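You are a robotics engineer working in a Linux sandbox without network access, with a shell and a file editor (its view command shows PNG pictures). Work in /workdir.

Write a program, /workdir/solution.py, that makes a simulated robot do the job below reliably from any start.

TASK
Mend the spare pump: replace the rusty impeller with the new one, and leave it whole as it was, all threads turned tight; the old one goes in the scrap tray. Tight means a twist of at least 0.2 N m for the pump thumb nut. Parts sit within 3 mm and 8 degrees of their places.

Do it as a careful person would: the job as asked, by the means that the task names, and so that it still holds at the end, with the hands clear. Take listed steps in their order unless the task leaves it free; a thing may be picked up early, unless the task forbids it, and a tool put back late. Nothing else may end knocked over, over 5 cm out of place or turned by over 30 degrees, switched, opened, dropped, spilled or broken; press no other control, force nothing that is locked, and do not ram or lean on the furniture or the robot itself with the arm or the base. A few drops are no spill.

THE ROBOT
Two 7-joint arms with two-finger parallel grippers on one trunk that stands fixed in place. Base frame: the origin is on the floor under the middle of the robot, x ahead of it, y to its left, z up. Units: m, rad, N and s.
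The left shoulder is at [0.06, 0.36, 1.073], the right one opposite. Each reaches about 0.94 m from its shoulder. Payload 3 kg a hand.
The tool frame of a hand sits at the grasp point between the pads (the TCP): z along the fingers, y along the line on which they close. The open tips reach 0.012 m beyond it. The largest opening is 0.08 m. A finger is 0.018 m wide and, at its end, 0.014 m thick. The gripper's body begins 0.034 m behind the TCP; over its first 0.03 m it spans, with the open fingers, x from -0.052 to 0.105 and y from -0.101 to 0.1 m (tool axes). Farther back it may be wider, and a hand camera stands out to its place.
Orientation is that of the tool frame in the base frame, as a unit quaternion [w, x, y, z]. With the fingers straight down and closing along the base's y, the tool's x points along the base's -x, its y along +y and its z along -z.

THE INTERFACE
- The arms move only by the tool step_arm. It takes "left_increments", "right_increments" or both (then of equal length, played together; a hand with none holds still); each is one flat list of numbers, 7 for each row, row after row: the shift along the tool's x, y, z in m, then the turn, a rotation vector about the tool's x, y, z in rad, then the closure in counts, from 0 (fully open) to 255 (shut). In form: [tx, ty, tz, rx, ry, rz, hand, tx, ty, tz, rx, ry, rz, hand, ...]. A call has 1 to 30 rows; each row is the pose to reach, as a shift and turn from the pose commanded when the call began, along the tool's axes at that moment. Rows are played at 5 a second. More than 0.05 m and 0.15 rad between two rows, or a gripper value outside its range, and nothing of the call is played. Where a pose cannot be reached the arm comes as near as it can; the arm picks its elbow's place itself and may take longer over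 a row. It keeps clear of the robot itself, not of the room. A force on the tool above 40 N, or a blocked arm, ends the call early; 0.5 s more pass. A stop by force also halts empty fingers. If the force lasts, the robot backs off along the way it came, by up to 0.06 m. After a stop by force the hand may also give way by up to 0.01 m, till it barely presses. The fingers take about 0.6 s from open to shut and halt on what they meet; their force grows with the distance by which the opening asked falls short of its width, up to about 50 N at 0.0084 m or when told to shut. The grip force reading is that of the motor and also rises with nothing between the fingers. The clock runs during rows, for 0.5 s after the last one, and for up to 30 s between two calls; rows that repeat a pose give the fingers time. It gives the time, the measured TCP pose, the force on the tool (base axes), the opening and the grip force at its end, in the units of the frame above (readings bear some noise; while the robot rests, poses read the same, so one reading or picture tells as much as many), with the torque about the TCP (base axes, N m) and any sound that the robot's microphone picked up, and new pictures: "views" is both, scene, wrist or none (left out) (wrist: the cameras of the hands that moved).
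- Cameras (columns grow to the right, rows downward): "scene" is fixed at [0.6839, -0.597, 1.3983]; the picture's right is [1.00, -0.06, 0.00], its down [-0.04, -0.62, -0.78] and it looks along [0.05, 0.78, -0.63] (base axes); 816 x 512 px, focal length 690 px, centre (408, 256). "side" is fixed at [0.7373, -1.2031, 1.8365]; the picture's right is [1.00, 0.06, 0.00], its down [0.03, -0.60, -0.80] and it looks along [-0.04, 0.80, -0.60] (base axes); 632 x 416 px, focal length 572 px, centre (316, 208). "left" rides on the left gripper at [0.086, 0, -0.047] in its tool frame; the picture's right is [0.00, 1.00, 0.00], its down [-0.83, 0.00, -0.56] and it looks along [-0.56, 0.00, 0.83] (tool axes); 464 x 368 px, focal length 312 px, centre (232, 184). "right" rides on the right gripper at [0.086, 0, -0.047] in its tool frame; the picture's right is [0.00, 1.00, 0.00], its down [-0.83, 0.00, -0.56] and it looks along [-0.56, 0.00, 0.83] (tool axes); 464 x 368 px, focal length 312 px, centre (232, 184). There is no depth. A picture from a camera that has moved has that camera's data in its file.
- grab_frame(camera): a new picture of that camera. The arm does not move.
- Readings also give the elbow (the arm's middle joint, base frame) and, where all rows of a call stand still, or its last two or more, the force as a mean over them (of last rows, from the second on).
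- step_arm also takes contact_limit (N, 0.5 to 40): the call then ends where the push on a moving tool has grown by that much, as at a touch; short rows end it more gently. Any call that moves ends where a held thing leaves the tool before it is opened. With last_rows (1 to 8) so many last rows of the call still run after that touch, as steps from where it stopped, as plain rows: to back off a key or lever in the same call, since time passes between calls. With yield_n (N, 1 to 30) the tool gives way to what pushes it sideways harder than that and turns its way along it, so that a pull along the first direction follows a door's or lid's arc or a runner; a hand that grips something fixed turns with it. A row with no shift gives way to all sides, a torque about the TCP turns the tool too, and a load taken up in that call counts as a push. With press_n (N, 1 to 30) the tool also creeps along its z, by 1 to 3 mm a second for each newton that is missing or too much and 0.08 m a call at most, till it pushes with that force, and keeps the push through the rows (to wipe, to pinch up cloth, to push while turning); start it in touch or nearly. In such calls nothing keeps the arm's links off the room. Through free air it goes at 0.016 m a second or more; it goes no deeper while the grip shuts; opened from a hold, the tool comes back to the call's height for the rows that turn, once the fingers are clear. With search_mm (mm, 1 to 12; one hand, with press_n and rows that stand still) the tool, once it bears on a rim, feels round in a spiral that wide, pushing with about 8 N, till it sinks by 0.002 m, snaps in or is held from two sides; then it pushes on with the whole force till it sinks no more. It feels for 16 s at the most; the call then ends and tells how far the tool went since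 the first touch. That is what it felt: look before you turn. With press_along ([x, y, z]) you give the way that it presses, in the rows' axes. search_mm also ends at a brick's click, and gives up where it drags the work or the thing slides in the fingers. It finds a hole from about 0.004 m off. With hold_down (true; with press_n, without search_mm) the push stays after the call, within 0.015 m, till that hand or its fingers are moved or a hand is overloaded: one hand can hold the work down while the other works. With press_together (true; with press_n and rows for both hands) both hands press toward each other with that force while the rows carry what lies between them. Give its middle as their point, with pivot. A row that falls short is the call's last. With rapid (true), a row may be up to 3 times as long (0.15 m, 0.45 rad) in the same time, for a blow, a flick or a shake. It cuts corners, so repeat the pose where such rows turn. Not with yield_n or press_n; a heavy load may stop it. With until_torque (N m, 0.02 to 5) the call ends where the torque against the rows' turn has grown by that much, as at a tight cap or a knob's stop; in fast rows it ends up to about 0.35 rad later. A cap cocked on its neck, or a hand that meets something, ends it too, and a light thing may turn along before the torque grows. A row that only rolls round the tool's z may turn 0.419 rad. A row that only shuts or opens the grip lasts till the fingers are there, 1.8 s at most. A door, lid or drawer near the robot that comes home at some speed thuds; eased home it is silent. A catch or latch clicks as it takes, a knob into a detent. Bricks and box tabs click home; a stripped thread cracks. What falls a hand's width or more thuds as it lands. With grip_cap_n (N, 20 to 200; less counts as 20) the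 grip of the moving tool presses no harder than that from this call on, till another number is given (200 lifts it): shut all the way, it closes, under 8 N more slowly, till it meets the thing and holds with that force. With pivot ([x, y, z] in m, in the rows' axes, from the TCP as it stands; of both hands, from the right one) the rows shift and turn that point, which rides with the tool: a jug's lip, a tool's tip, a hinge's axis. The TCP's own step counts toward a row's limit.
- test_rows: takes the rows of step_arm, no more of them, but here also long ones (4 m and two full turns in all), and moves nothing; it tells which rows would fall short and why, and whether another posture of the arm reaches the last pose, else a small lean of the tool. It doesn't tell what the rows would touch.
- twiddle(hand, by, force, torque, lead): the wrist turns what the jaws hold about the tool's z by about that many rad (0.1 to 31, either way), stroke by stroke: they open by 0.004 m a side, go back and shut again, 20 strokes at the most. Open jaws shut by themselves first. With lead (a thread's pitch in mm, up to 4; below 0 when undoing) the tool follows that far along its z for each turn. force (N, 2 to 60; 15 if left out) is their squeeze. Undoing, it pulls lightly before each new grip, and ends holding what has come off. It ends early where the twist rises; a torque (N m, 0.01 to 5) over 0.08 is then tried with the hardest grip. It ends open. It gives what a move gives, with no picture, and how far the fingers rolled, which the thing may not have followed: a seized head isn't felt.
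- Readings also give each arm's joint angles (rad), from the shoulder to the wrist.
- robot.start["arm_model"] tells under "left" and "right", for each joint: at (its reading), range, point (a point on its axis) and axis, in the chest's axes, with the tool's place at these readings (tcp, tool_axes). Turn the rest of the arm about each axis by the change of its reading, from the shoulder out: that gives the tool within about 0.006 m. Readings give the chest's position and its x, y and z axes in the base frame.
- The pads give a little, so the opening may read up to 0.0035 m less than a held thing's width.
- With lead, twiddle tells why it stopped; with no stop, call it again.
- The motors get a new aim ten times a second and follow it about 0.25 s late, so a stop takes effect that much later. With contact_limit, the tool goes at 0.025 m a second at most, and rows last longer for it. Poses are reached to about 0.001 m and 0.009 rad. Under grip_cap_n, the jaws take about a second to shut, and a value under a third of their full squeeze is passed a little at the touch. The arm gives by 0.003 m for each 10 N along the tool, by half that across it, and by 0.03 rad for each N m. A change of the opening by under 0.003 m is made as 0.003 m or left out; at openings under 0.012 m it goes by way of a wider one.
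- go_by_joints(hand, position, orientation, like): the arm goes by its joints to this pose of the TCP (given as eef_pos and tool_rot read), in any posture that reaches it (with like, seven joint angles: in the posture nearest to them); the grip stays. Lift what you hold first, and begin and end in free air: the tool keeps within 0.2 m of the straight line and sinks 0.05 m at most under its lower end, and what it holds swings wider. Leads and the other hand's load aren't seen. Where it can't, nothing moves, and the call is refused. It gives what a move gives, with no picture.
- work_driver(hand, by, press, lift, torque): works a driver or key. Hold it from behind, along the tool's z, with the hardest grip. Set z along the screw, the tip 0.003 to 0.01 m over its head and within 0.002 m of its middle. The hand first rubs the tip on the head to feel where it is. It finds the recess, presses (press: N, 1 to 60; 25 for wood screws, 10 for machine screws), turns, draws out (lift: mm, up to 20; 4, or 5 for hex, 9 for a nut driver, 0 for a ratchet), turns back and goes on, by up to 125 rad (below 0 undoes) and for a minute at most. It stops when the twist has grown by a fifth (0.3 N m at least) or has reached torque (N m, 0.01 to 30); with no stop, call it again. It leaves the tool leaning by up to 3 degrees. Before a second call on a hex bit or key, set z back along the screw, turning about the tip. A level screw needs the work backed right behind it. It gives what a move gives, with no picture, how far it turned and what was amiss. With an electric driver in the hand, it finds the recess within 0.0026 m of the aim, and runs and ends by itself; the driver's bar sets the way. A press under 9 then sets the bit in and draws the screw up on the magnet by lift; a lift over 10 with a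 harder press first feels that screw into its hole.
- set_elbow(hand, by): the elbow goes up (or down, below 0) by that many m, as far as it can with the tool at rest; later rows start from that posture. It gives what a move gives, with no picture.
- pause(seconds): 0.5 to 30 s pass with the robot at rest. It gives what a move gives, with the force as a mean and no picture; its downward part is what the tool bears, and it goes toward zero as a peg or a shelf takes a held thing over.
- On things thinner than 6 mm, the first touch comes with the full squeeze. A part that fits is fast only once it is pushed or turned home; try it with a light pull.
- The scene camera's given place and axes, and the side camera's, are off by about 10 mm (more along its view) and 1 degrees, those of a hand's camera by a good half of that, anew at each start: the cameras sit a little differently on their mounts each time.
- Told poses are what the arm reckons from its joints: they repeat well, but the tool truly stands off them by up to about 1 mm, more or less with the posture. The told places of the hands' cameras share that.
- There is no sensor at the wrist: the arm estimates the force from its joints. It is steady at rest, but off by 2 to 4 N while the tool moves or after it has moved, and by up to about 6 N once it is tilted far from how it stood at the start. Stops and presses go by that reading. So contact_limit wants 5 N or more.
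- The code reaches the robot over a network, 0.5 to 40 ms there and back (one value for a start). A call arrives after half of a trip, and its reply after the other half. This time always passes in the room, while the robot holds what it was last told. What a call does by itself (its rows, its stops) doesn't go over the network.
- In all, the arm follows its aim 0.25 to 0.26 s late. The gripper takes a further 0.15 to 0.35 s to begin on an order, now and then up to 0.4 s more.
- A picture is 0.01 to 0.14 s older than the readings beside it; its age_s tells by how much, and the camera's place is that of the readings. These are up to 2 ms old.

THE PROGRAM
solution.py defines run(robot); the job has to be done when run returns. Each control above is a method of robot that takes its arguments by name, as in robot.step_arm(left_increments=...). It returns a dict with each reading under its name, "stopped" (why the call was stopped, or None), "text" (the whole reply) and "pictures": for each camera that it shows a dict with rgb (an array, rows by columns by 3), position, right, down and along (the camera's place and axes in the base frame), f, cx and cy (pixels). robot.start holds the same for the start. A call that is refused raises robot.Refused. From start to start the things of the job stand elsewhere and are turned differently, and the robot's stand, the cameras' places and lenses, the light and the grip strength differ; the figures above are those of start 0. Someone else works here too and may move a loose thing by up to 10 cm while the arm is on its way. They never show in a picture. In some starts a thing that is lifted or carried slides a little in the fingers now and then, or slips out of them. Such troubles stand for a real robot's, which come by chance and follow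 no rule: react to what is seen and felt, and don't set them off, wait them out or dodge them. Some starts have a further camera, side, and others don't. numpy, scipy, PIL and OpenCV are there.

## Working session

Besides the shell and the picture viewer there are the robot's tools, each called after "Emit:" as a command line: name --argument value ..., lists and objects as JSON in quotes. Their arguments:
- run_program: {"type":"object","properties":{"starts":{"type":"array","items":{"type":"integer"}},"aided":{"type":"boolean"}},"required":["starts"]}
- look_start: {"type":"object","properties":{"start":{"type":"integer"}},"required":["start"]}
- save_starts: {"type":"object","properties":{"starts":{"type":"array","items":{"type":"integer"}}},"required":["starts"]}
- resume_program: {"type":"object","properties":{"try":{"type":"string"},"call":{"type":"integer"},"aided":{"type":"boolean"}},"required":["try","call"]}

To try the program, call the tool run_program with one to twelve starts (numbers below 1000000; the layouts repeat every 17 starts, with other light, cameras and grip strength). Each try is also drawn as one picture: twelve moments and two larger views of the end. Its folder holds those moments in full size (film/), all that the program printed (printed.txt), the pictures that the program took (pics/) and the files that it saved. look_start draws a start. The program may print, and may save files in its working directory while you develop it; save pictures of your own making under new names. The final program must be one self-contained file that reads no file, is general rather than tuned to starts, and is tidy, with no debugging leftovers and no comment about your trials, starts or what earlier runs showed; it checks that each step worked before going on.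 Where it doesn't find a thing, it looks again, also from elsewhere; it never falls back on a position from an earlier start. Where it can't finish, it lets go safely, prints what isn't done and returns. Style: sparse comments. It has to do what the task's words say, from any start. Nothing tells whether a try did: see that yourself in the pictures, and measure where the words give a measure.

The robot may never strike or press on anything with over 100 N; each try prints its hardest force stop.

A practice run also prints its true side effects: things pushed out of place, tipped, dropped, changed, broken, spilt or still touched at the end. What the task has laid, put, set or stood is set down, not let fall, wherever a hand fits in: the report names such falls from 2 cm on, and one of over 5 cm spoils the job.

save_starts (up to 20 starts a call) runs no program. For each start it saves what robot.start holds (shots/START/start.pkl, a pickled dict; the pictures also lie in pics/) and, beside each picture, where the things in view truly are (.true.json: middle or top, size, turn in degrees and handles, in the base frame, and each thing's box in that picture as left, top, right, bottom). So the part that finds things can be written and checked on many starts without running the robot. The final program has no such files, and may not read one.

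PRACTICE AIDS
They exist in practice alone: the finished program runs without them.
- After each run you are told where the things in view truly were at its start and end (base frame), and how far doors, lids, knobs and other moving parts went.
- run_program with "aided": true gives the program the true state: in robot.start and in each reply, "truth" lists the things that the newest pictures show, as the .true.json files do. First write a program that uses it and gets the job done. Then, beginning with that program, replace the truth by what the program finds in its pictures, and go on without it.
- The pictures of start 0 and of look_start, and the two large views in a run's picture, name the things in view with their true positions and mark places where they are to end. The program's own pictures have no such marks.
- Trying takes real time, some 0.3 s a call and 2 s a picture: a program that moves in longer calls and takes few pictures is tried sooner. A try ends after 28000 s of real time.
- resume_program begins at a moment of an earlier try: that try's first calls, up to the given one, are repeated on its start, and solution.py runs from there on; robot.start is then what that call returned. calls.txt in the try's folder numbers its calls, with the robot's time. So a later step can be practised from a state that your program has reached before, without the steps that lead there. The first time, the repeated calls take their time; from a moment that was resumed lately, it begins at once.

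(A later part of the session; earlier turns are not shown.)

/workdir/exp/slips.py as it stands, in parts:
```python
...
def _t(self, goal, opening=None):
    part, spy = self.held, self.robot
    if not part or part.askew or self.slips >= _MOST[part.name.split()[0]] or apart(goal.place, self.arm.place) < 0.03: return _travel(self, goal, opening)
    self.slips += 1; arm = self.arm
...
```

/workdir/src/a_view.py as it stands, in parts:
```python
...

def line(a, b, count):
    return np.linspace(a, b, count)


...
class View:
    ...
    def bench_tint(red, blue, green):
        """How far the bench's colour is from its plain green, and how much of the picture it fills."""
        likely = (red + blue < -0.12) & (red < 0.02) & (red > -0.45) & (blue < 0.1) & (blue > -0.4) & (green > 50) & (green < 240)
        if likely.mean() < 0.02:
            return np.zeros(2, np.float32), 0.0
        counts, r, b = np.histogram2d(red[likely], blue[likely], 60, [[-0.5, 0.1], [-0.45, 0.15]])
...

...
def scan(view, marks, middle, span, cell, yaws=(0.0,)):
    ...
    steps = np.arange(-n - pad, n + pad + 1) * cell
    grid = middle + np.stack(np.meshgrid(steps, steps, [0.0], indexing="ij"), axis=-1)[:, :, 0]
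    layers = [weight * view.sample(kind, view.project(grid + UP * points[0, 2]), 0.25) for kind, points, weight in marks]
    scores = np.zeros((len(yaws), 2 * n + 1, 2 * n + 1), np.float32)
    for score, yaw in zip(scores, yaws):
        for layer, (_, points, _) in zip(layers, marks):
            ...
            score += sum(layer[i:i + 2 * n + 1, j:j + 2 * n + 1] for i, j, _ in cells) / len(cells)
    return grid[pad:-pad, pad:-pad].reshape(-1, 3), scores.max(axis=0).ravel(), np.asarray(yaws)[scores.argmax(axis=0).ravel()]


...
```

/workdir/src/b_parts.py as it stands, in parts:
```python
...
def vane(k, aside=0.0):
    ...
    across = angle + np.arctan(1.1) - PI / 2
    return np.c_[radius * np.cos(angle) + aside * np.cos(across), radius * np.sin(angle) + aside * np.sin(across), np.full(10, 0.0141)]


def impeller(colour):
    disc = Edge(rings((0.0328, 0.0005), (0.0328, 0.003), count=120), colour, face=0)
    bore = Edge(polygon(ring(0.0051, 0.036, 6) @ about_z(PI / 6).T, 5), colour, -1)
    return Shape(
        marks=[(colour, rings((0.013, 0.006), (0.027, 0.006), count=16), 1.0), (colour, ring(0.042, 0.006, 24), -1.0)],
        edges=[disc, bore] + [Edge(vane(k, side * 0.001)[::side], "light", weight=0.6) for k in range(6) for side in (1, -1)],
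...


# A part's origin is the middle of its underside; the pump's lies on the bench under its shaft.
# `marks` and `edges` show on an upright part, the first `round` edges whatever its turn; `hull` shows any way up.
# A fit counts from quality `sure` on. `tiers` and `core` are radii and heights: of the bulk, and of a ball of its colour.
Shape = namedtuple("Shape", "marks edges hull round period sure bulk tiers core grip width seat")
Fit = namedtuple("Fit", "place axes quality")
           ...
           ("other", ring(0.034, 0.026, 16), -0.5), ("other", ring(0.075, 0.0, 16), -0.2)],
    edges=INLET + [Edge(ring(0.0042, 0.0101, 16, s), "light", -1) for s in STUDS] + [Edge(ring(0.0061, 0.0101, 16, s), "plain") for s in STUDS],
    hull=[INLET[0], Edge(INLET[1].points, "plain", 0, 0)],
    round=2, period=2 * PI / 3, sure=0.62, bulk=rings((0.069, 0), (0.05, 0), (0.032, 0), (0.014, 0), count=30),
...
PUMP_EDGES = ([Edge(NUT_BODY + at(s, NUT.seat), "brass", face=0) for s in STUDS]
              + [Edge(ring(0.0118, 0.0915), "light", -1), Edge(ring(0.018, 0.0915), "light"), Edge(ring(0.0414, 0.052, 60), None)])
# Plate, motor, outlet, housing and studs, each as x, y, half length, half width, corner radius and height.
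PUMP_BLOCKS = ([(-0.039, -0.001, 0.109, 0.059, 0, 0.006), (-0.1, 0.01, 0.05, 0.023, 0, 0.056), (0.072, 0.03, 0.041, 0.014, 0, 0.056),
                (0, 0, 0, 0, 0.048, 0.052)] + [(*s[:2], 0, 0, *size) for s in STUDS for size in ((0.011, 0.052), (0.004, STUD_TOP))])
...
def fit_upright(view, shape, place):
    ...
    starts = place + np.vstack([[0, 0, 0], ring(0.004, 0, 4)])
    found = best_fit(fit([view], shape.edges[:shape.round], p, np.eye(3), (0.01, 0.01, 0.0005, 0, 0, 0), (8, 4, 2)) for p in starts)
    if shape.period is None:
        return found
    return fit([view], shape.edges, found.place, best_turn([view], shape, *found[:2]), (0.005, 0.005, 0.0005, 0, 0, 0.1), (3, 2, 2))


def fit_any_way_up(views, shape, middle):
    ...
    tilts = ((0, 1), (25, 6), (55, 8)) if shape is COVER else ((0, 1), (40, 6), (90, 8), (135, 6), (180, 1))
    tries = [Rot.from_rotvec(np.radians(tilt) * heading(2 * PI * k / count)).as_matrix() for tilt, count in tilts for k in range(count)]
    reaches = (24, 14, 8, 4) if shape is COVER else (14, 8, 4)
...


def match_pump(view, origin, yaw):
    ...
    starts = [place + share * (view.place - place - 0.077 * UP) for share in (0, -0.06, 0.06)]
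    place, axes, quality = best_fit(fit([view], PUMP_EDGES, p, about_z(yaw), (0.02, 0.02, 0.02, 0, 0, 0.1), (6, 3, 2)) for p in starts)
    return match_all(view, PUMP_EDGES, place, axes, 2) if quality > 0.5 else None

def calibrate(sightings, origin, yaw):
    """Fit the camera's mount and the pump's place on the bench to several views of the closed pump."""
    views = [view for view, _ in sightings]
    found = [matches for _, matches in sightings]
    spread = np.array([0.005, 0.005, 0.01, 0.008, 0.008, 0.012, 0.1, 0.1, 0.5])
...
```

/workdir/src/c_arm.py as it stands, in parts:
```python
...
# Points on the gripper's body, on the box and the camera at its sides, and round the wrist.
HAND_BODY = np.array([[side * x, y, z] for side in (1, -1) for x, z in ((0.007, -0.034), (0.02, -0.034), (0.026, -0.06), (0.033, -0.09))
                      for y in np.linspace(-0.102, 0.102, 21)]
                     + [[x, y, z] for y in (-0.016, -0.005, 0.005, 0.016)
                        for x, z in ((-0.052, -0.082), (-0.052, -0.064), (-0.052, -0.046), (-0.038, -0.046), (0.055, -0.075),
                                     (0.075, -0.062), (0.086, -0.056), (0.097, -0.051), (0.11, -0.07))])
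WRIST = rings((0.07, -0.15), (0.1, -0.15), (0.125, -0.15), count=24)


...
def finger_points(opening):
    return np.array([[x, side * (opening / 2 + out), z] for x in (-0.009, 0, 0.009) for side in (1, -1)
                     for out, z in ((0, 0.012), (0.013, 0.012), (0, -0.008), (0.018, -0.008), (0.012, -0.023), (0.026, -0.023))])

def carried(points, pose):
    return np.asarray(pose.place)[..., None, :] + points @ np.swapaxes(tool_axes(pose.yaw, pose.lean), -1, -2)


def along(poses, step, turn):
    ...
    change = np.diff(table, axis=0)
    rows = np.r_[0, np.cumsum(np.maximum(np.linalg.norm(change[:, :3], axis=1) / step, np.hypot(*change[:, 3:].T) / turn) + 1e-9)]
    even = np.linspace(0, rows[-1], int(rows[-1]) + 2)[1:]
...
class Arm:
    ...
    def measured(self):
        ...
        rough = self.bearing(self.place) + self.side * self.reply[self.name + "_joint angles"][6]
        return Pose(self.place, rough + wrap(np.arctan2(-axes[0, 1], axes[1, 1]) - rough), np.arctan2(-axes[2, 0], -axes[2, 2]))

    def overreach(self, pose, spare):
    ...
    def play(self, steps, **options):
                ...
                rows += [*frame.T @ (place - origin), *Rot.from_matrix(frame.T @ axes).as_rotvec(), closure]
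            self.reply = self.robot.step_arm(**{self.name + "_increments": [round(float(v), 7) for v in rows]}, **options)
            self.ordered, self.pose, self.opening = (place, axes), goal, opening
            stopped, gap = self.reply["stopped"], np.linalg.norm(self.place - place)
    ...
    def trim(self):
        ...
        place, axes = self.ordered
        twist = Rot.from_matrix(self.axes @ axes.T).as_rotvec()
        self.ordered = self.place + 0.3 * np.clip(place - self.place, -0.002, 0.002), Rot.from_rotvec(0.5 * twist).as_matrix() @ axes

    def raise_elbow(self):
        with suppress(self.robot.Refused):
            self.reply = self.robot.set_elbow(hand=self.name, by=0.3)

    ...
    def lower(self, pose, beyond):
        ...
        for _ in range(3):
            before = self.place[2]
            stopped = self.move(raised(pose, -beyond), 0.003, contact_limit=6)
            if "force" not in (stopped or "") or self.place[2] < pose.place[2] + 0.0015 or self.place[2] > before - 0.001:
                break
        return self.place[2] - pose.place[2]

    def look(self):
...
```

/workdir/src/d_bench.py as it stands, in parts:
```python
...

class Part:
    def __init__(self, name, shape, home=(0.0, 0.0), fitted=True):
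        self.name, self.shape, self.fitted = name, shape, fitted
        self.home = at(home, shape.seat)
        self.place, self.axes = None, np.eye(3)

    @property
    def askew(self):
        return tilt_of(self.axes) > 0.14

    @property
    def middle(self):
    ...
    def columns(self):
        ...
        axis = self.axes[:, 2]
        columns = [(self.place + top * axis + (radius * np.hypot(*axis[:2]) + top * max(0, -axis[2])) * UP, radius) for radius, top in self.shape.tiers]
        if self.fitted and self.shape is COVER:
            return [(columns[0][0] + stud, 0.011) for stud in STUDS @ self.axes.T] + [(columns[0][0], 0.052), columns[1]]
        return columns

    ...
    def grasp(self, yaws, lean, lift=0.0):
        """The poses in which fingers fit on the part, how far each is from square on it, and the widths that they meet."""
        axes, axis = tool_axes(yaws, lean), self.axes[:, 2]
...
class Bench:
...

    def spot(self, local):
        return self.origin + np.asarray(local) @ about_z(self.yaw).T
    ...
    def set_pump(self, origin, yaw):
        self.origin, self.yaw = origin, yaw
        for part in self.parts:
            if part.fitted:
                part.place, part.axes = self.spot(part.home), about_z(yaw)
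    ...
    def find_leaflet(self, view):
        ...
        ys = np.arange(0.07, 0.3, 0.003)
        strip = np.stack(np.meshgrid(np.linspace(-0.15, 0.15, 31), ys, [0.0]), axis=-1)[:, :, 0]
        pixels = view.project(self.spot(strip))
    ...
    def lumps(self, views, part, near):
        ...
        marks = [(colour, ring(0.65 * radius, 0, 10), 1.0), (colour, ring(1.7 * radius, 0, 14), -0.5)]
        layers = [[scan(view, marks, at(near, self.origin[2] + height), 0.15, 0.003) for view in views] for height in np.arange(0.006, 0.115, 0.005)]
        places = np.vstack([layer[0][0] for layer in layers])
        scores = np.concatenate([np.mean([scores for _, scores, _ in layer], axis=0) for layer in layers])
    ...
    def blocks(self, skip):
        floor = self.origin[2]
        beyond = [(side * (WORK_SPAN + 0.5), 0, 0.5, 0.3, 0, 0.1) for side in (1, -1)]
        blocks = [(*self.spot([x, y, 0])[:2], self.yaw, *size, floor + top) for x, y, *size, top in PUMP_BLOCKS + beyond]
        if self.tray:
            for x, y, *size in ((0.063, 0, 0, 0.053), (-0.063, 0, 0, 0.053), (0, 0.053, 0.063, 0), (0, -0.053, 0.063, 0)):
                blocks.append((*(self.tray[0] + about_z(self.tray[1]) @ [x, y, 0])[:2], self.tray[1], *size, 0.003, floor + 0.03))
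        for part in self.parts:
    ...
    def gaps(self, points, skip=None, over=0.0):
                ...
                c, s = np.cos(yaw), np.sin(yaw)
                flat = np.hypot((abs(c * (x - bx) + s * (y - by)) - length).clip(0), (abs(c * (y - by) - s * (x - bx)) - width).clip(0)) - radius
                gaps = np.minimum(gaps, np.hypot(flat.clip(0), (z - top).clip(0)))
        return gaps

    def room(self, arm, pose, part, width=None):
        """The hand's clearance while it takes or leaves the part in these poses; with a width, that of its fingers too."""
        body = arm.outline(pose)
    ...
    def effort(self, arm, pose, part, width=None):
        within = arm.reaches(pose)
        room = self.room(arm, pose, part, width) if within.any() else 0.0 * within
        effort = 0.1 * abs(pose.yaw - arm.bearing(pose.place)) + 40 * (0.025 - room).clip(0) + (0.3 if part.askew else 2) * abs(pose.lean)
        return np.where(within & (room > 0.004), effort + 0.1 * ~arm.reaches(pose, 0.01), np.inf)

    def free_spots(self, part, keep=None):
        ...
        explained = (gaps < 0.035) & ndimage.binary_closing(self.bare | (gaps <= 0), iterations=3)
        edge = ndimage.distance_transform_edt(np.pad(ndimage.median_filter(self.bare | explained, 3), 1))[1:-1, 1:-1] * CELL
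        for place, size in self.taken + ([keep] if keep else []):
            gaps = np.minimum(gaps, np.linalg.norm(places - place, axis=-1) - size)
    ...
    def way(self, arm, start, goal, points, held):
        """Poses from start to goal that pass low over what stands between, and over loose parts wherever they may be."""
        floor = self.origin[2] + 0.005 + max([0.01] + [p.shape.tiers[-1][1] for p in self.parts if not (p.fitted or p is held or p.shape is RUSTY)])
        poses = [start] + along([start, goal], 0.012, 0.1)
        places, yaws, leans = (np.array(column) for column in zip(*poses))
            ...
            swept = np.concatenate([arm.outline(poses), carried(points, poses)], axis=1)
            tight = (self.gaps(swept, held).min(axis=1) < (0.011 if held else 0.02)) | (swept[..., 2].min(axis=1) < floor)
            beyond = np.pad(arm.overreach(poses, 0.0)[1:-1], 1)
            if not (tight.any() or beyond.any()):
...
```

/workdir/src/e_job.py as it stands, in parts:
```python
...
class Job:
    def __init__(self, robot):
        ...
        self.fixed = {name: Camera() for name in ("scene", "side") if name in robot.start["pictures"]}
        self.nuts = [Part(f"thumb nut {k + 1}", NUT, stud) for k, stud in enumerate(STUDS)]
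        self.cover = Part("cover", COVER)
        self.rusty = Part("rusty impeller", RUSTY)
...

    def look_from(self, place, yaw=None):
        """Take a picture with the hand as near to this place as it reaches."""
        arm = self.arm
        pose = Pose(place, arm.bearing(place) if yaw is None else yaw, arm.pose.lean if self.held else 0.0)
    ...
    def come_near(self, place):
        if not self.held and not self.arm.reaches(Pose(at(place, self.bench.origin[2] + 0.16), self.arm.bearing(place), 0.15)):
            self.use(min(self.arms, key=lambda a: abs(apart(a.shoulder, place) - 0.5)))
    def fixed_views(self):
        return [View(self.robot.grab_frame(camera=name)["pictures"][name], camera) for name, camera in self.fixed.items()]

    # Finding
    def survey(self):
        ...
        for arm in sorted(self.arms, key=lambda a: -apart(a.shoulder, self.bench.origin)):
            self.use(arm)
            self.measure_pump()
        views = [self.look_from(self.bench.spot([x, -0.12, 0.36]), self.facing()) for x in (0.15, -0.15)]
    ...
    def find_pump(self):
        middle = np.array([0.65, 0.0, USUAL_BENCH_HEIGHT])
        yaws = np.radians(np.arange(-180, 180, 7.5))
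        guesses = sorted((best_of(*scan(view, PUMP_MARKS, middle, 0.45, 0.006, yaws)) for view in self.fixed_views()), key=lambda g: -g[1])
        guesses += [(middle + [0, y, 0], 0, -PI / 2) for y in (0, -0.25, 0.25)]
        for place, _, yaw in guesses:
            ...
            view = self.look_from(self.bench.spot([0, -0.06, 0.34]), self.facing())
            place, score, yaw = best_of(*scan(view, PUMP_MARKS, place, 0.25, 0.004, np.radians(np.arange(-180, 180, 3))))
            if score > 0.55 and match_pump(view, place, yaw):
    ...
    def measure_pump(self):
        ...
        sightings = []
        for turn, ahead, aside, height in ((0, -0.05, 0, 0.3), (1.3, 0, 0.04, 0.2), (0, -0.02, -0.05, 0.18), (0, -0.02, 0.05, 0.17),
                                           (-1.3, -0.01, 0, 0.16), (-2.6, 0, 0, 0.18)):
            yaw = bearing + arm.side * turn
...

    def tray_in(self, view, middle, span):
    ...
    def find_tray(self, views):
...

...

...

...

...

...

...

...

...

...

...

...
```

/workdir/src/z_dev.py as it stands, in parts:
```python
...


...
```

```bash
cd /workdir && rm -rf src_v3b && cp -r src src_v4 && cat > tmp/e2.py <<'E'
import sys,re,glob; sys.path.insert(0,'/workdir/dev')
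from ed import sub
for f in glob.glob('/workdir/src/[a-e]_*.py'):
    s=open(f).read()
    s=s.replace('bench.origin[2]','bench.top').replace('self.origin[2]','self.top')
    s=re.sub(r'(?<![\w.])line\((?!a, b, count\):)','np.linspace(',s)
    open(f,'w').write(s)
sub('a_view.py',
'''def line(a, b, count):
    return np.linspace(a, b, count)
''','''def flat_grid(xs, ys):
    return np.stack(np.meshgrid(xs, ys, [0.0], indexing="ij"), axis=-1)[:, :, 0]
''',
'''        likely = (red + blue < -0.12) & (red < 0.02) & (red > -0.45) & (blue < 0.1) & (blue > -0.4) & (green > 50) & (green < 240)
''','''        likely = (red + blue < -0.12) & (red < 0.02) & (red > -0.45) & (blue < 0.1) & (blue > -0.4)
        likely &= (green > 50) & (green < 240)
''',
'middle + np.stack(np.meshgrid(steps, steps, [0.0], indexing="ij"), axis=-1)[:, :, 0]','middle + flat_grid(steps, steps)',
'''    layers = [weight * view.sample(kind, view.project(grid + UP * points[0, 2]), 0.25) for kind, points, weight in marks]
''','''    layers = [weight * view.sample(kind, view.project(grid + UP * points[0, 2]), 0.25)
              for kind, points, weight in marks]
''',
'''    return grid[pad:-pad, pad:-pad].reshape(-1, 3), scores.max(axis=0).ravel(), np.asarray(yaws)[scores.argmax(axis=0).ravel()]
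''','''    scores = scores.reshape(len(yaws), -1)
    return grid[pad:-pad, pad:-pad].reshape(-1, 3), scores.max(axis=0), np.asarray(yaws)[scores.argmax(axis=0)]
''')
sub('b_parts.py',
('    return np.c_[radius * np.cos(angle) + aside','\n\n\ndef impeller'),
'    return radius[:, None] * heading(angle) + aside * heading(across) + 0.0141 * UP',
('    return Shape(\n        marks=[(colour','\n\n\n# A part'),
'''    vanes = [Edge(vane(k, side * 0.001)[::side], "light", weight=0.6) for k in range(6) for side in (1, -1)]
    return Shape(
        marks=[(colour, rings((0.013, 0.006), (0.027, 0.006), count=16), 1.0), (colour, ring(0.042, 0.006, 24), -1.0)],
        edges=[disc, bore, *vanes],
        hull=[disc, Edge(rings((0.0092, 0.014), (0.0092, 0.0355)), colour, 0, 0, 0.5),
              Edge(ring(0.0047, 0.036, 20), colour, -1), Edge(ring(0.0047, 0, 20), "light", -1, -1)],
        bulk=rings((0.033, 0), (0.016, 0), (0.033, 0.003), (0.031, 0.014), (0.009, 0.036), count=24),
        round=1, period=PI / 3, sure=0.43,
        tiers=[(0.033, 0.015), (0.0095, 0.036)], core=(0.025, 0.008), grip=0.033, width=0.0184, seat=0.033)''',
'`tiers` and `core` are radii and heights: of the bulk, and of a ball of its colour.','`tiers` and `core` are radii and heights: of its bulk, of a ball of its colour.',
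'''    edges=INLET + [Edge(ring(0.0042, 0.0101, 16, s), "light", -1) for s in STUDS] + [Edge(ring(0.0061, 0.0101, 16, s), "plain") for s in STUDS],
''','''    edges=[*INLET, *(Edge(ring(0.0042, 0.0101, 16, s), "light", -1) for s in STUDS),
           *(Edge(ring(0.0061, 0.0101, 16, s), "plain") for s in STUDS)],
''',
'''Edge(ring(0.018, 0.0915), "light"), Edge(ring(0.0414''','''Edge(ring(0.018, 0.0915), "light"),
                 Edge(ring(0.0414''',
('PUMP_BLOCKS = ','\n\n\ndef fit('),
'''PUMP_BLOCKS = [(-0.039, -0.001, 0.109, 0.059, 0, 0.006), (-0.1, 0.01, 0.05, 0.023, 0, 0.056),
               (0.072, 0.03, 0.041, 0.014, 0, 0.056), (0, 0, 0, 0, 0.048, 0.052),
               *((*s[:2], 0, 0, *size) for s in STUDS for size in ((0.011, 0.052), (0.004, STUD_TOP)))]''',
'''(8, 4, 2)) for p in starts)
''','''(8, 4, 2))
                     for p in starts)
''',
'''    return fit([view], shape.edges, found.place, best_turn([view], shape, *found[:2]), (0.005, 0.005, 0.0005, 0, 0, 0.1), (3, 2, 2))
''','''    axes = best_turn([view], shape, found.place, found.axes)
    return fit([view], shape.edges, found.place, axes, (0.005, 0.005, 0.0005, 0, 0, 0.1), (3, 2, 2))
''',
'.as_matrix() for tilt, count in tilts for k','.as_matrix()\n             for tilt, count in tilts for k',
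('    place, axes, quality = best_fit(fit([view], PUMP_EDGES','\n\n\ndef calibrate'),
'''    found = best_fit(fit([view], PUMP_EDGES, p, about_z(yaw), (0.02, 0.02, 0.02, 0, 0, 0.1), (6, 3, 2)) for p in starts)
    return match_all(view, PUMP_EDGES, found.place, found.axes, 2) if found.quality > 0.5 else None''')
sub('c_arm.py',
('HAND_BODY = ','WRIST = '),
'''HAND_BODY = np.array(
    [[side * x, y, z] for side in (1, -1) for y in np.linspace(-0.102, 0.102, 21)
     for x, z in ((0.007, -0.034), (0.02, -0.034), (0.026, -0.06), (0.033, -0.09))]
    + [[x, y, z] for y in (-0.016, -0.005, 0.005, 0.016)
       for x, z in ((-0.052, -0.082), (-0.052, -0.064), (-0.052, -0.046), (-0.038, -0.046), (0.055, -0.075),
                    (0.075, -0.062), (0.086, -0.056), (0.097, -0.051), (0.11, -0.07))])
''',
('    return np.array([[x, side * (opening','\n\n\ndef carried'),
'''    profile = (0, 0.012), (0.013, 0.012), (0, -0.008), (0.018, -0.008), (0.012, -0.023), (0.026, -0.023)
    return np.array([[x, side * (opening / 2 + y), z] for x in (-0.009, 0, 0.009) for side in (1, -1) for y, z in profile])'''.replace('[[x, side * (opening / 2 + y), z] for x in (-0.009, 0, 0.009) for side in (1, -1) for y, z in profile]','[[x, side * (opening / 2 + y), z]\n                     for x in (-0.009, 0, 0.009) for side in (1, -1) for y, z in profile]'),
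('    rows = np.r_[0, np.cumsum','    even ='),
'''    shifts, turns = np.linalg.norm(change[:, :3], axis=1), np.linalg.norm(change[:, 3:], axis=1)
    rows = np.r_[0, np.cumsum(np.maximum(shifts / step, turns / turn) + 1e-9)]
''',
'''        return Pose(self.place, rough + wrap(np.arctan2(-axes[0, 1], axes[1, 1]) - rough), np.arctan2(-axes[2, 0], -axes[2, 2]))
''','''        yaw = rough + wrap(np.arctan2(-axes[0, 1], axes[1, 1]) - rough)
        return Pose(self.place, yaw, np.arctan2(-axes[2, 0], -axes[2, 2]))
''',
'''            self.reply = self.robot.step_arm(**{self.name + "_increments": [round(float(v), 7) for v in rows]}, **options)
''','''            increments = {self.name + "_increments": [round(float(v), 7) for v in rows]}
            self.reply = self.robot.step_arm(**increments, **options)
''',
('        twist = Rot.from_matrix(self.axes @ axes.T)','\n\n    def raise_elbow'),
'''        twist = Rot.from_rotvec(0.5 * Rot.from_matrix(self.axes @ axes.T).as_rotvec()).as_matrix()
        self.ordered = self.place + 0.3 * np.clip(place - self.place, -0.002, 0.002), twist @ axes''',
('            before = self.place[2]\n','\n\n    def look'),
'''            before = self.place[2]
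            stopped = self.move(raised(pose, -beyond), 0.003, contact_limit=6)
            above = self.place[2] - pose.place[2]
            if "force" not in (stopped or "") or above < 0.0015 or self.place[2] > before - 0.001:
                break
        return above''')
sub('d_bench.py',
('GRID = ','\n\n\nclass Part'),'GRID = flat_grid(np.arange(-0.5, 0.5, CELL), np.arange(-0.4, 0.3, CELL))',
'''* UP, radius) for radius, top in self.shape.tiers]
''','''* UP, radius)
                   for radius, top in self.shape.tiers]
''',
'''            return [(columns[0][0] + stud, 0.011) for stud in STUDS @ self.axes.T] + [(columns[0][0], 0.052), columns[1]]
''','''            (plate, _), inlet = columns
            return [(plate + stud, 0.011) for stud in STUDS @ self.axes.T] + [(plate, 0.052), inlet]
''',
'"""The poses in which fingers fit on the part, how far each is from square on it, and the widths that they meet."""','"""Poses in which the fingers fit on the part, how far each is from square on it, and the widths they meet."""',
'''    def spot(self, local):''','''    @property
    def top(self):
        return self.origin[2]

    def spot(self, local):''',
'for view in views] for height in','for view in views]\n                  for height in',
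('        floor = self.top\n        beyond','        for part in self.parts:\n            if part is not skip'),
'''        beyond = [(side * (WORK_SPAN + 0.5), 0, 0.5, 0.3, 0, 0.1) for side in (1, -1)]
        groups = [(self.origin, self.yaw, PUMP_BLOCKS + beyond)] + ([(*self.tray, TRAY_BLOCKS)] if self.tray else [])
        blocks = [(*(middle + about_z(yaw) @ [x, y, 0])[:2], yaw, *size, self.top + top)
                  for middle, yaw, group in groups for x, y, *size, top in group]
''',
('                flat = np.hypot((abs(c','\n        return gaps'),
'''                ahead, aside = abs(c * (x - bx) + s * (y - by)) - length, abs(c * (y - by) - s * (x - bx)) - width
                flat = np.hypot(ahead.clip(0), aside.clip(0)) - radius
                gaps = np.minimum(gaps, np.hypot(flat.clip(0), (z - top).clip(0)))''',
'''"""The hand's clearance while it takes or leaves the part in these poses; with a width, that of its fingers too."""''','''"""The hand's clearance as it takes or leaves the part in these poses; with a width, its fingers' too."""''',
'''+ 40 * (0.025 - room).clip(0) + (0.3 if part.askew else 2) * abs(pose.lean)
''','''+ 40 * (0.025 - room).clip(0)
        effort += (0.3 if part.askew else 2) * abs(pose.lean)
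''',
'''        edge = ndimage.distance_transform_edt(np.pad(ndimage.median_filter(self.bare | explained, 3), 1))[1:-1, 1:-1] * CELL
''','''        known = ndimage.median_filter(self.bare | explained, 3)
        edge = ndimage.distance_transform_edt(np.pad(known, 1))[1:-1, 1:-1] * CELL
''',
('        """Poses from start to goal','        poses = [start]'),
'''        """Poses within reach that pass low over what stands between, and over loose parts wherever they may be."""
        loose = [p for p in self.parts if not (p.fitted or p is held or p.shape is RUSTY)]
        floor = self.top + 0.005 + max([0.01] + [p.shape.tiers[-1][1] for p in loose])
''',
'''            tight = (self.gaps(swept, held).min(axis=1) < (0.011 if held else 0.02)) | (swept[..., 2].min(axis=1) < floor)
''','''            tight = self.gaps(swept, held).min(axis=1) < (0.011 if held else 0.02)
            tight |= swept[..., 2].min(axis=1) < floor
''')
sub('b_parts.py','''(0.004, STUD_TOP)))]
''','''(0.004, STUD_TOP)))]
TRAY_BLOCKS = [(*wall, 0.003, 0.03) for s in (1, -1) for wall in ((0.063 * s, 0, 0, 0.053), (0, 0.053 * s, 0.063, 0))]
''')
sub('e_job.py',
'''        if not self.held and not self.arm.reaches(Pose(at(place, self.bench.top + 0.16), self.arm.bearing(place), 0.15)):
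''','''        over = Pose(at(place, self.bench.top + 0.16), self.arm.bearing(place), 0.15)
        if not self.held and not self.arm.reaches(over):
''',
'[name], camera) for name, camera in self.fixed.items()]','[name], camera)\n                for name, camera in self.fixed.items()]',
'''        guesses = sorted((best_of(*scan(view, PUMP_MARKS, middle, 0.45, 0.006, yaws)) for view in self.fixed_views()), key=lambda g: -g[1])
''','''        guesses = [best_of(*scan(view, PUMP_MARKS, middle, 0.45, 0.006, coarse)) for view in self.fixed_views()]
        guesses.sort(key=lambda guess: -guess[1])
''',
'        yaws = np.radians(np.arange(-180, 180, 7.5))\n','        coarse, fine = (np.radians(np.arange(-180, 180, step)) for step in (7.5, 3))\n',
'0.004, np.radians(np.arange(-180, 180, 3))))','0.004, fine))',
('        for turn, ahead, aside, height in','            yaw = bearing + arm.side * turn'),
'''        for turn, ahead, aside, height in ((0, -0.05, 0, 0.3), (1.3, 0, 0.04, 0.2), (0, -0.02, -0.05, 0.18),
                                           (0, -0.02, 0.05, 0.17), (-1.3, -0.01, 0, 0.16), (-2.6, 0, 0, 0.18)):
''',
('    def tray_in','        raise Trouble("the scrap tray'),
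'''    def tray_in(self, view):
        coarse, fine = np.radians(np.arange(0, 180, 10)), np.radians(np.r_[-9:10:3, 81:100:3])
        place, score, yaw = best_of(*scan(view, TRAY_MARKS, self.bench.origin, 0.55, 0.006, coarse))
        place, score, yaw = best_of(*scan(view, TRAY_MARKS, place, 0.012, 0.002, yaw + fine))
        return (place, yaw) if score > 0.55 else (None, None)

    def find_tray(self, views):
        bench = self.bench
        for view in chain(views, self.search_views(bench.tray and bench.tray[0], lambda v: self.tray_in(v)[0])):
            tray = self.tray_in(view)
            if tray[0] is not None:
                bench.tray = tray
                return
''',
'''        views = [self.look_from(over - back * heading(yaw), yaw) for yaw in sorted(yaws, reverse=bool(arm.pose.yaw > yaws.mean()))]
''','''        yaws = sorted(yaws, reverse=bool(arm.pose.yaw > yaws.mean()))
        views = [self.look_from(over - back * heading(yaw), yaw) for yaw in yaws]
''',
'''        found = fit([view], edges, part.place, part.axes, (0.002, 0.002, 0.0005, 0, 0, 0.05 if part.shape.period else 0))
''','''        spin = 0.05 if part.shape.period else 0
        found = fit([view], edges, part.place, part.axes, (0.002, 0.002, 0.0005, 0, 0, spin))
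''',
'''        axes = Rot.from_quat([*np.cross(axes[:, 2], squared), np.linalg.norm(squared) + axes[:, 2] @ squared + 1e-9]).as_matrix() @ axes
''','''        squaring = [*np.cross(axes[:, 2], squared), np.linalg.norm(squared) + axes[:, 2] @ squared + 1e-9]
        axes = Rot.from_quat(squaring).as_matrix() @ axes
''',
'''        slid = best_fit(fit([view], edges, part.place + frame @ [x, 0, z], part.axes, (0.003, 0.0005, 0.003, 0, 0.1, spin), (12, 6, 3, 2), frame)
''','''        slack = 0.003, 0.0005, 0.003, 0, 0.1, spin
        slid = best_fit(fit([view], edges, part.place + frame @ [x, 0, z], part.axes, slack, (12, 6, 3, 2), frame)
''',
'''        for arm, lean, lift in product(arms or self.arms, LEANS if part.fitted else LEANS + STEEP_LEANS, (0.0, 0.006) if part.shape is NUT else (0.0,)):
''','''        leans = LEANS if part.fitted else LEANS + STEEP_LEANS
        for arm, lean, lift in product(arms or self.arms, leans, (0.0, 0.006) if part.shape is NUT else (0.0,)):
''',
'''                efforts += np.where(abs(axis[:, 1]) < 0.7, 0.5 * abs(level) + 3 * abs(level - np.clip(level, -0.85, 0.61)), 10)
''','''                righting = 0.5 * abs(level) + 3 * abs(level - np.clip(level, -0.85, 0.61))
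                efforts += np.where(abs(axis[:, 1]) < 0.7, righting, 10)
''',
'''            k = efforts.argmin()
            options.append((efforts[k] + 0.3 * (arm is not self.arm), arm,''','''            efforts += 0.3 * (arm is not self.arm)
            k = efforts.argmin()
            options.append((efforts[k], arm,''',
'''            if arm.lower(pose, 0) < 0.003 and (failed or not flat or self.is_there(arm.look(), part)) and self.grip(part, width):
''','''            astride = arm.lower(pose, 0) < 0.003 and (failed or not flat or self.is_there(arm.look(), part))
            if astride and self.grip(part, width):
''',
'''        best = np.inf, None, None
''','''        width = self.hold.width if self.held else part.shape.width
        best = np.inf, None, None
''',
'part, self.hold.width if self.held else part.shape.width)','part, width)',
('        return (sits(fit([self.arm.look()]','    def seat(self)'),
'''        slack = 0.003, 0.003, 0.003, 0, 0, 0.03
        return (sits(fit([self.arm.look()], part.shape.edges, home, about_z(self.bench.yaw), slack))
                or any(sits(self.circle(part, home, back)) for back in (0.035, -0.01)))

    def seat_effort(self, part, arm, lean):
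        if part.shape is NUT:
            return self.stroke_room(arm, part, lean)[0]
        return self.bench.effort(arm, Pose(self.bench.spot(part.home) + part.shape.grip * UP, YAWS, lean), part).min()

''',
'''        return self.bench.effort(arm, Pose(self.bench.tray[0] + (0.004 + RUSTY.grip) * UP, YAWS, lean), self.rusty).min()
''','''        poses = Pose(self.bench.tray[0] + (0.004 + RUSTY.grip) * UP, YAWS, lean)
        return self.bench.effort(arm, poses, self.rusty).min()
''',
'self.rusty) + 0.25 * abs(YAWS - arm.pose.yaw)\n','self.rusty)\n            efforts += 0.25 * abs(YAWS - arm.pose.yaw)\n',
'''            if apart(bench.tray[0], floor) < 0.008 and apart(arm.pose.place, pose.place) < 0.001 and self.set_down(pose):
''','''            over_tray = apart(bench.tray[0], floor) < 0.008 and apart(arm.pose.place, pose.place) < 0.001
            if over_tray and self.set_down(pose):
''',
('        arm, lean = min(((a, lean)','        self.use(arm)\n        effort, low'),
'''        arm, lean = min(product(self.arms, LEANS), key=lambda o: self.seat_effort(nut, *o) + 0.2 * (o[0] != self.arm))
''',
('    def steps(self)','    def let_go'),
'''    def refit(self, part):
        self.deliver(part, self.screw_on if part.shape is NUT else self.seat, partial(self.seat_effort, part))

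    def steps(self):
        return [("look the bench over", self.survey),
                *((f"take off {part}", partial(self.deliver, part)) for part in [*self.nuts, self.cover]),
                (f"scrap {self.rusty}", self.scrap_rusty),
                *((f"fit {part}", partial(self.refit, part)) for part in [self.new, self.cover]),
                *((f"tighten {nut}", partial(self.refit, nut)) for nut in self.nuts[::-1])]

'''.replace('{part}','the {part.name}').replace('{self.rusty}','the rusty impeller').replace('(f"scrap','("scrap').replace('{nut}','the {nut.name}'),
'''        self.nuts = [Part(f"thumb nut {k + 1}", NUT, stud) for k, stud in enumerate(STUDS)]
''','''        self.nuts = [Part(f"{nth} thumb nut", NUT, stud) for nth, stud in zip(("first", "second", "third"), STUDS)]
''',
'no hand can turn {nut.name}','no hand can turn the {nut.name}','get round {nut.name}','get round the {nut.name}',
'f"{nut.name} does not come off"','f"the {nut.name} does not come off"','cannot turn {nut.name}','cannot turn the {nut.name}',
'f"{nut.name} does not get tight"','f"the {nut.name} does not get tight"','f"{nut.name} is tight but','f"the {nut.name} is tight but',
'except (Trouble, robot.Refused) as why','except Exception as why')
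for f in ['/workdir/src/z_dev.py','/workdir/exp/slips.py']:
    s=open(f).read()
    s=s.replace('part.name.replace("thumb ", "").split()[0]','("nut" if "nut" in part.name else part.name.split()[0])').replace('_MOST[part.name.split()[0]]','_MOST.get(part.name.split()[0], _MOST["thumb"])')
    open(f,'w').write(s)
E
python3 tmp/e2.py && python3 build.py final && awk 'length>120{print substr(FILENAME,5,1)":"FNR": "$0}' src/[a-e]_*.py; (python3 dev/mock.py 0 > tmp/m0.txt 2>&1 &  python3 dev/mock.py 1 > tmp/m1.txt 2>&1; wait); cat tmp/m0.txt tmp/m1.txt | cut -c1-150
```

```text
1490 lines
0|547s 226c 28p lf0.178|l0.00 292 (-0.15,-0.16)|l0.00 292 (-0.19,-0.11)|l0.00 292 (-0.26,-0.09)|l0.00 0 (-0.00,-0.15)|l|r|r|l|l|l
2|537s 223c 28p lf0.157|r-0.00 292 (0.14,-0.05)|r-0.00 292 (-0.21,-0.14)|r-0.00 292 (0.21,-0.06)|r0.00 0 (-0.08,-0.15)|r|r|r|r|r|r
4|536s 223c 28p lf0.136|r-0.00 292 (0.18,-0.08)|r-0.00 292 (-0.21,-0.15)|r-0.00 292 (0.14,-0.03)|r0.00 0 (0.01,-0.15)|r|r|r|r|r|r
6|568s 273c 28p lf0.109|r0.00 292 (0.18,-0.08)|r0.00 292 (-0.19,-0.14)|r0.00 105 (0.14,-0.03)|r0.00 0 (0.02,-0.14)|r|r|r|r|r|r
8|571s 263c 28p lf0.112|r-0.00 292 (0.18,-0.08)|r-0.00 292 (-0.13,-0.14)|r-0.00 120 (0.14,-0.03)|r0.00 0 (-0.00,-0.14)|r|r0.08|r|r|r|r
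10|574s 265c 28p lf0.112|r0.00 292 (0.17,-0.10)|r0.00 292 (-0.13,-0.15)|r0.00 120 (0.13,-0.15)|r-0.00 0 (0.00,-0.15)|r|r|r|r|r|r
12|536s 223c 28p lf0.127|r-0.00 292 (0.18,-0.08)|r-0.00 292 (-0.14,-0.14)|r-0.00 292 (0.19,0.00)|r0.00 0 (-0.01,-0.14)|r|r|r|r|r|r
14|573s 285c 28p lf0.103|r0.00 292 (0.17,-0.10)|r0.00 292 (-0.16,-0.15)|r0.24 90 (0.13,-0.04)|r0.00 0 (-0.03,-0.15)|r|r|r|r0.24|r|r
16|537s 223c 28p lf0.148|r0.00 292 (0.14,-0.05)|r0.00 292 (-0.13,-0.14)|r0.00 292 (0.16,-0.12)|r-0.00 0 (0.00,-0.15)|r|r|r|r|r|r
111.85971665382385
1|536s 223c 28p lf0.160|r0.00 292 (0.14,-0.05)|r0.00 292 (-0.21,-0.15)|r0.00 292 (0.17,-0.12)|r-0.00 0 (0.01,-0.15)|r|r|r|r|r|r
3|537s 223c 28p lf0.118|r-0.00 292 (0.18,-0.00)|r-0.00 292 (-0.13,-0.14)|r-0.00 292 (0.21,-0.08)|r0.00 0 (0.00,-0.14)|r|r|r|r|r|r
5|585s 291c 28p lf0.103|r0.00 292 (0.19,-0.05)|r0.00 292 (-0.13,-0.15)|r0.00 90 (0.12,-0.07)|r0.00 0 (-0.00,-0.14)|l|r|r|r|r|r
7|540s 223c 28p lf0.130|r0.00 292 (0.13,-0.14)|r0.00 292 (-0.13,-0.15)|r0.00 292 (0.20,-0.13)|r-0.00 0 (-0.00,-0.15)|r|r|r|r|r|r
9|580s 277c 28p lf0.133|r0.00 292 (0.21,-0.13)|r0.00 292 (-0.19,-0.13)|r0.24 98 (0.13,-0.04)|r-0.00 0 (-0.06,-0.15)|r|r|r|r0.24|r|r
11|576s 275c 28p lf0.106|l0.00 292 (-0.11,-0.15)|l0.00 292 (-0.16,-0.11)|l0.00 105 (0.11,-0.04)|l0.00 0 (-0.00,-0.15)|l|r|r|r|r|r
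13|537s 223c 28p lf0.139|r0.00 292 (0.14,-0.05)|r0.00 292 (-0.13,-0.15)|r0.00 292 (0.17,-0.12)|r0.00 0 (0.00,-0.15)|r|r|r|r|r|r
15|586s 295c 28p lf0.097|r0.00 292 (0.14,-0.05)|r0.00 292 (-0.13,-0.14)|r0.08 90 (0.21,-0.06)|r0.00 0 (0.00,-0.14)|r|r|r|r|r|r
94.98310089111328
```

```bash
cd /workdir && python3 build.py
```

```text
1612 lines
```

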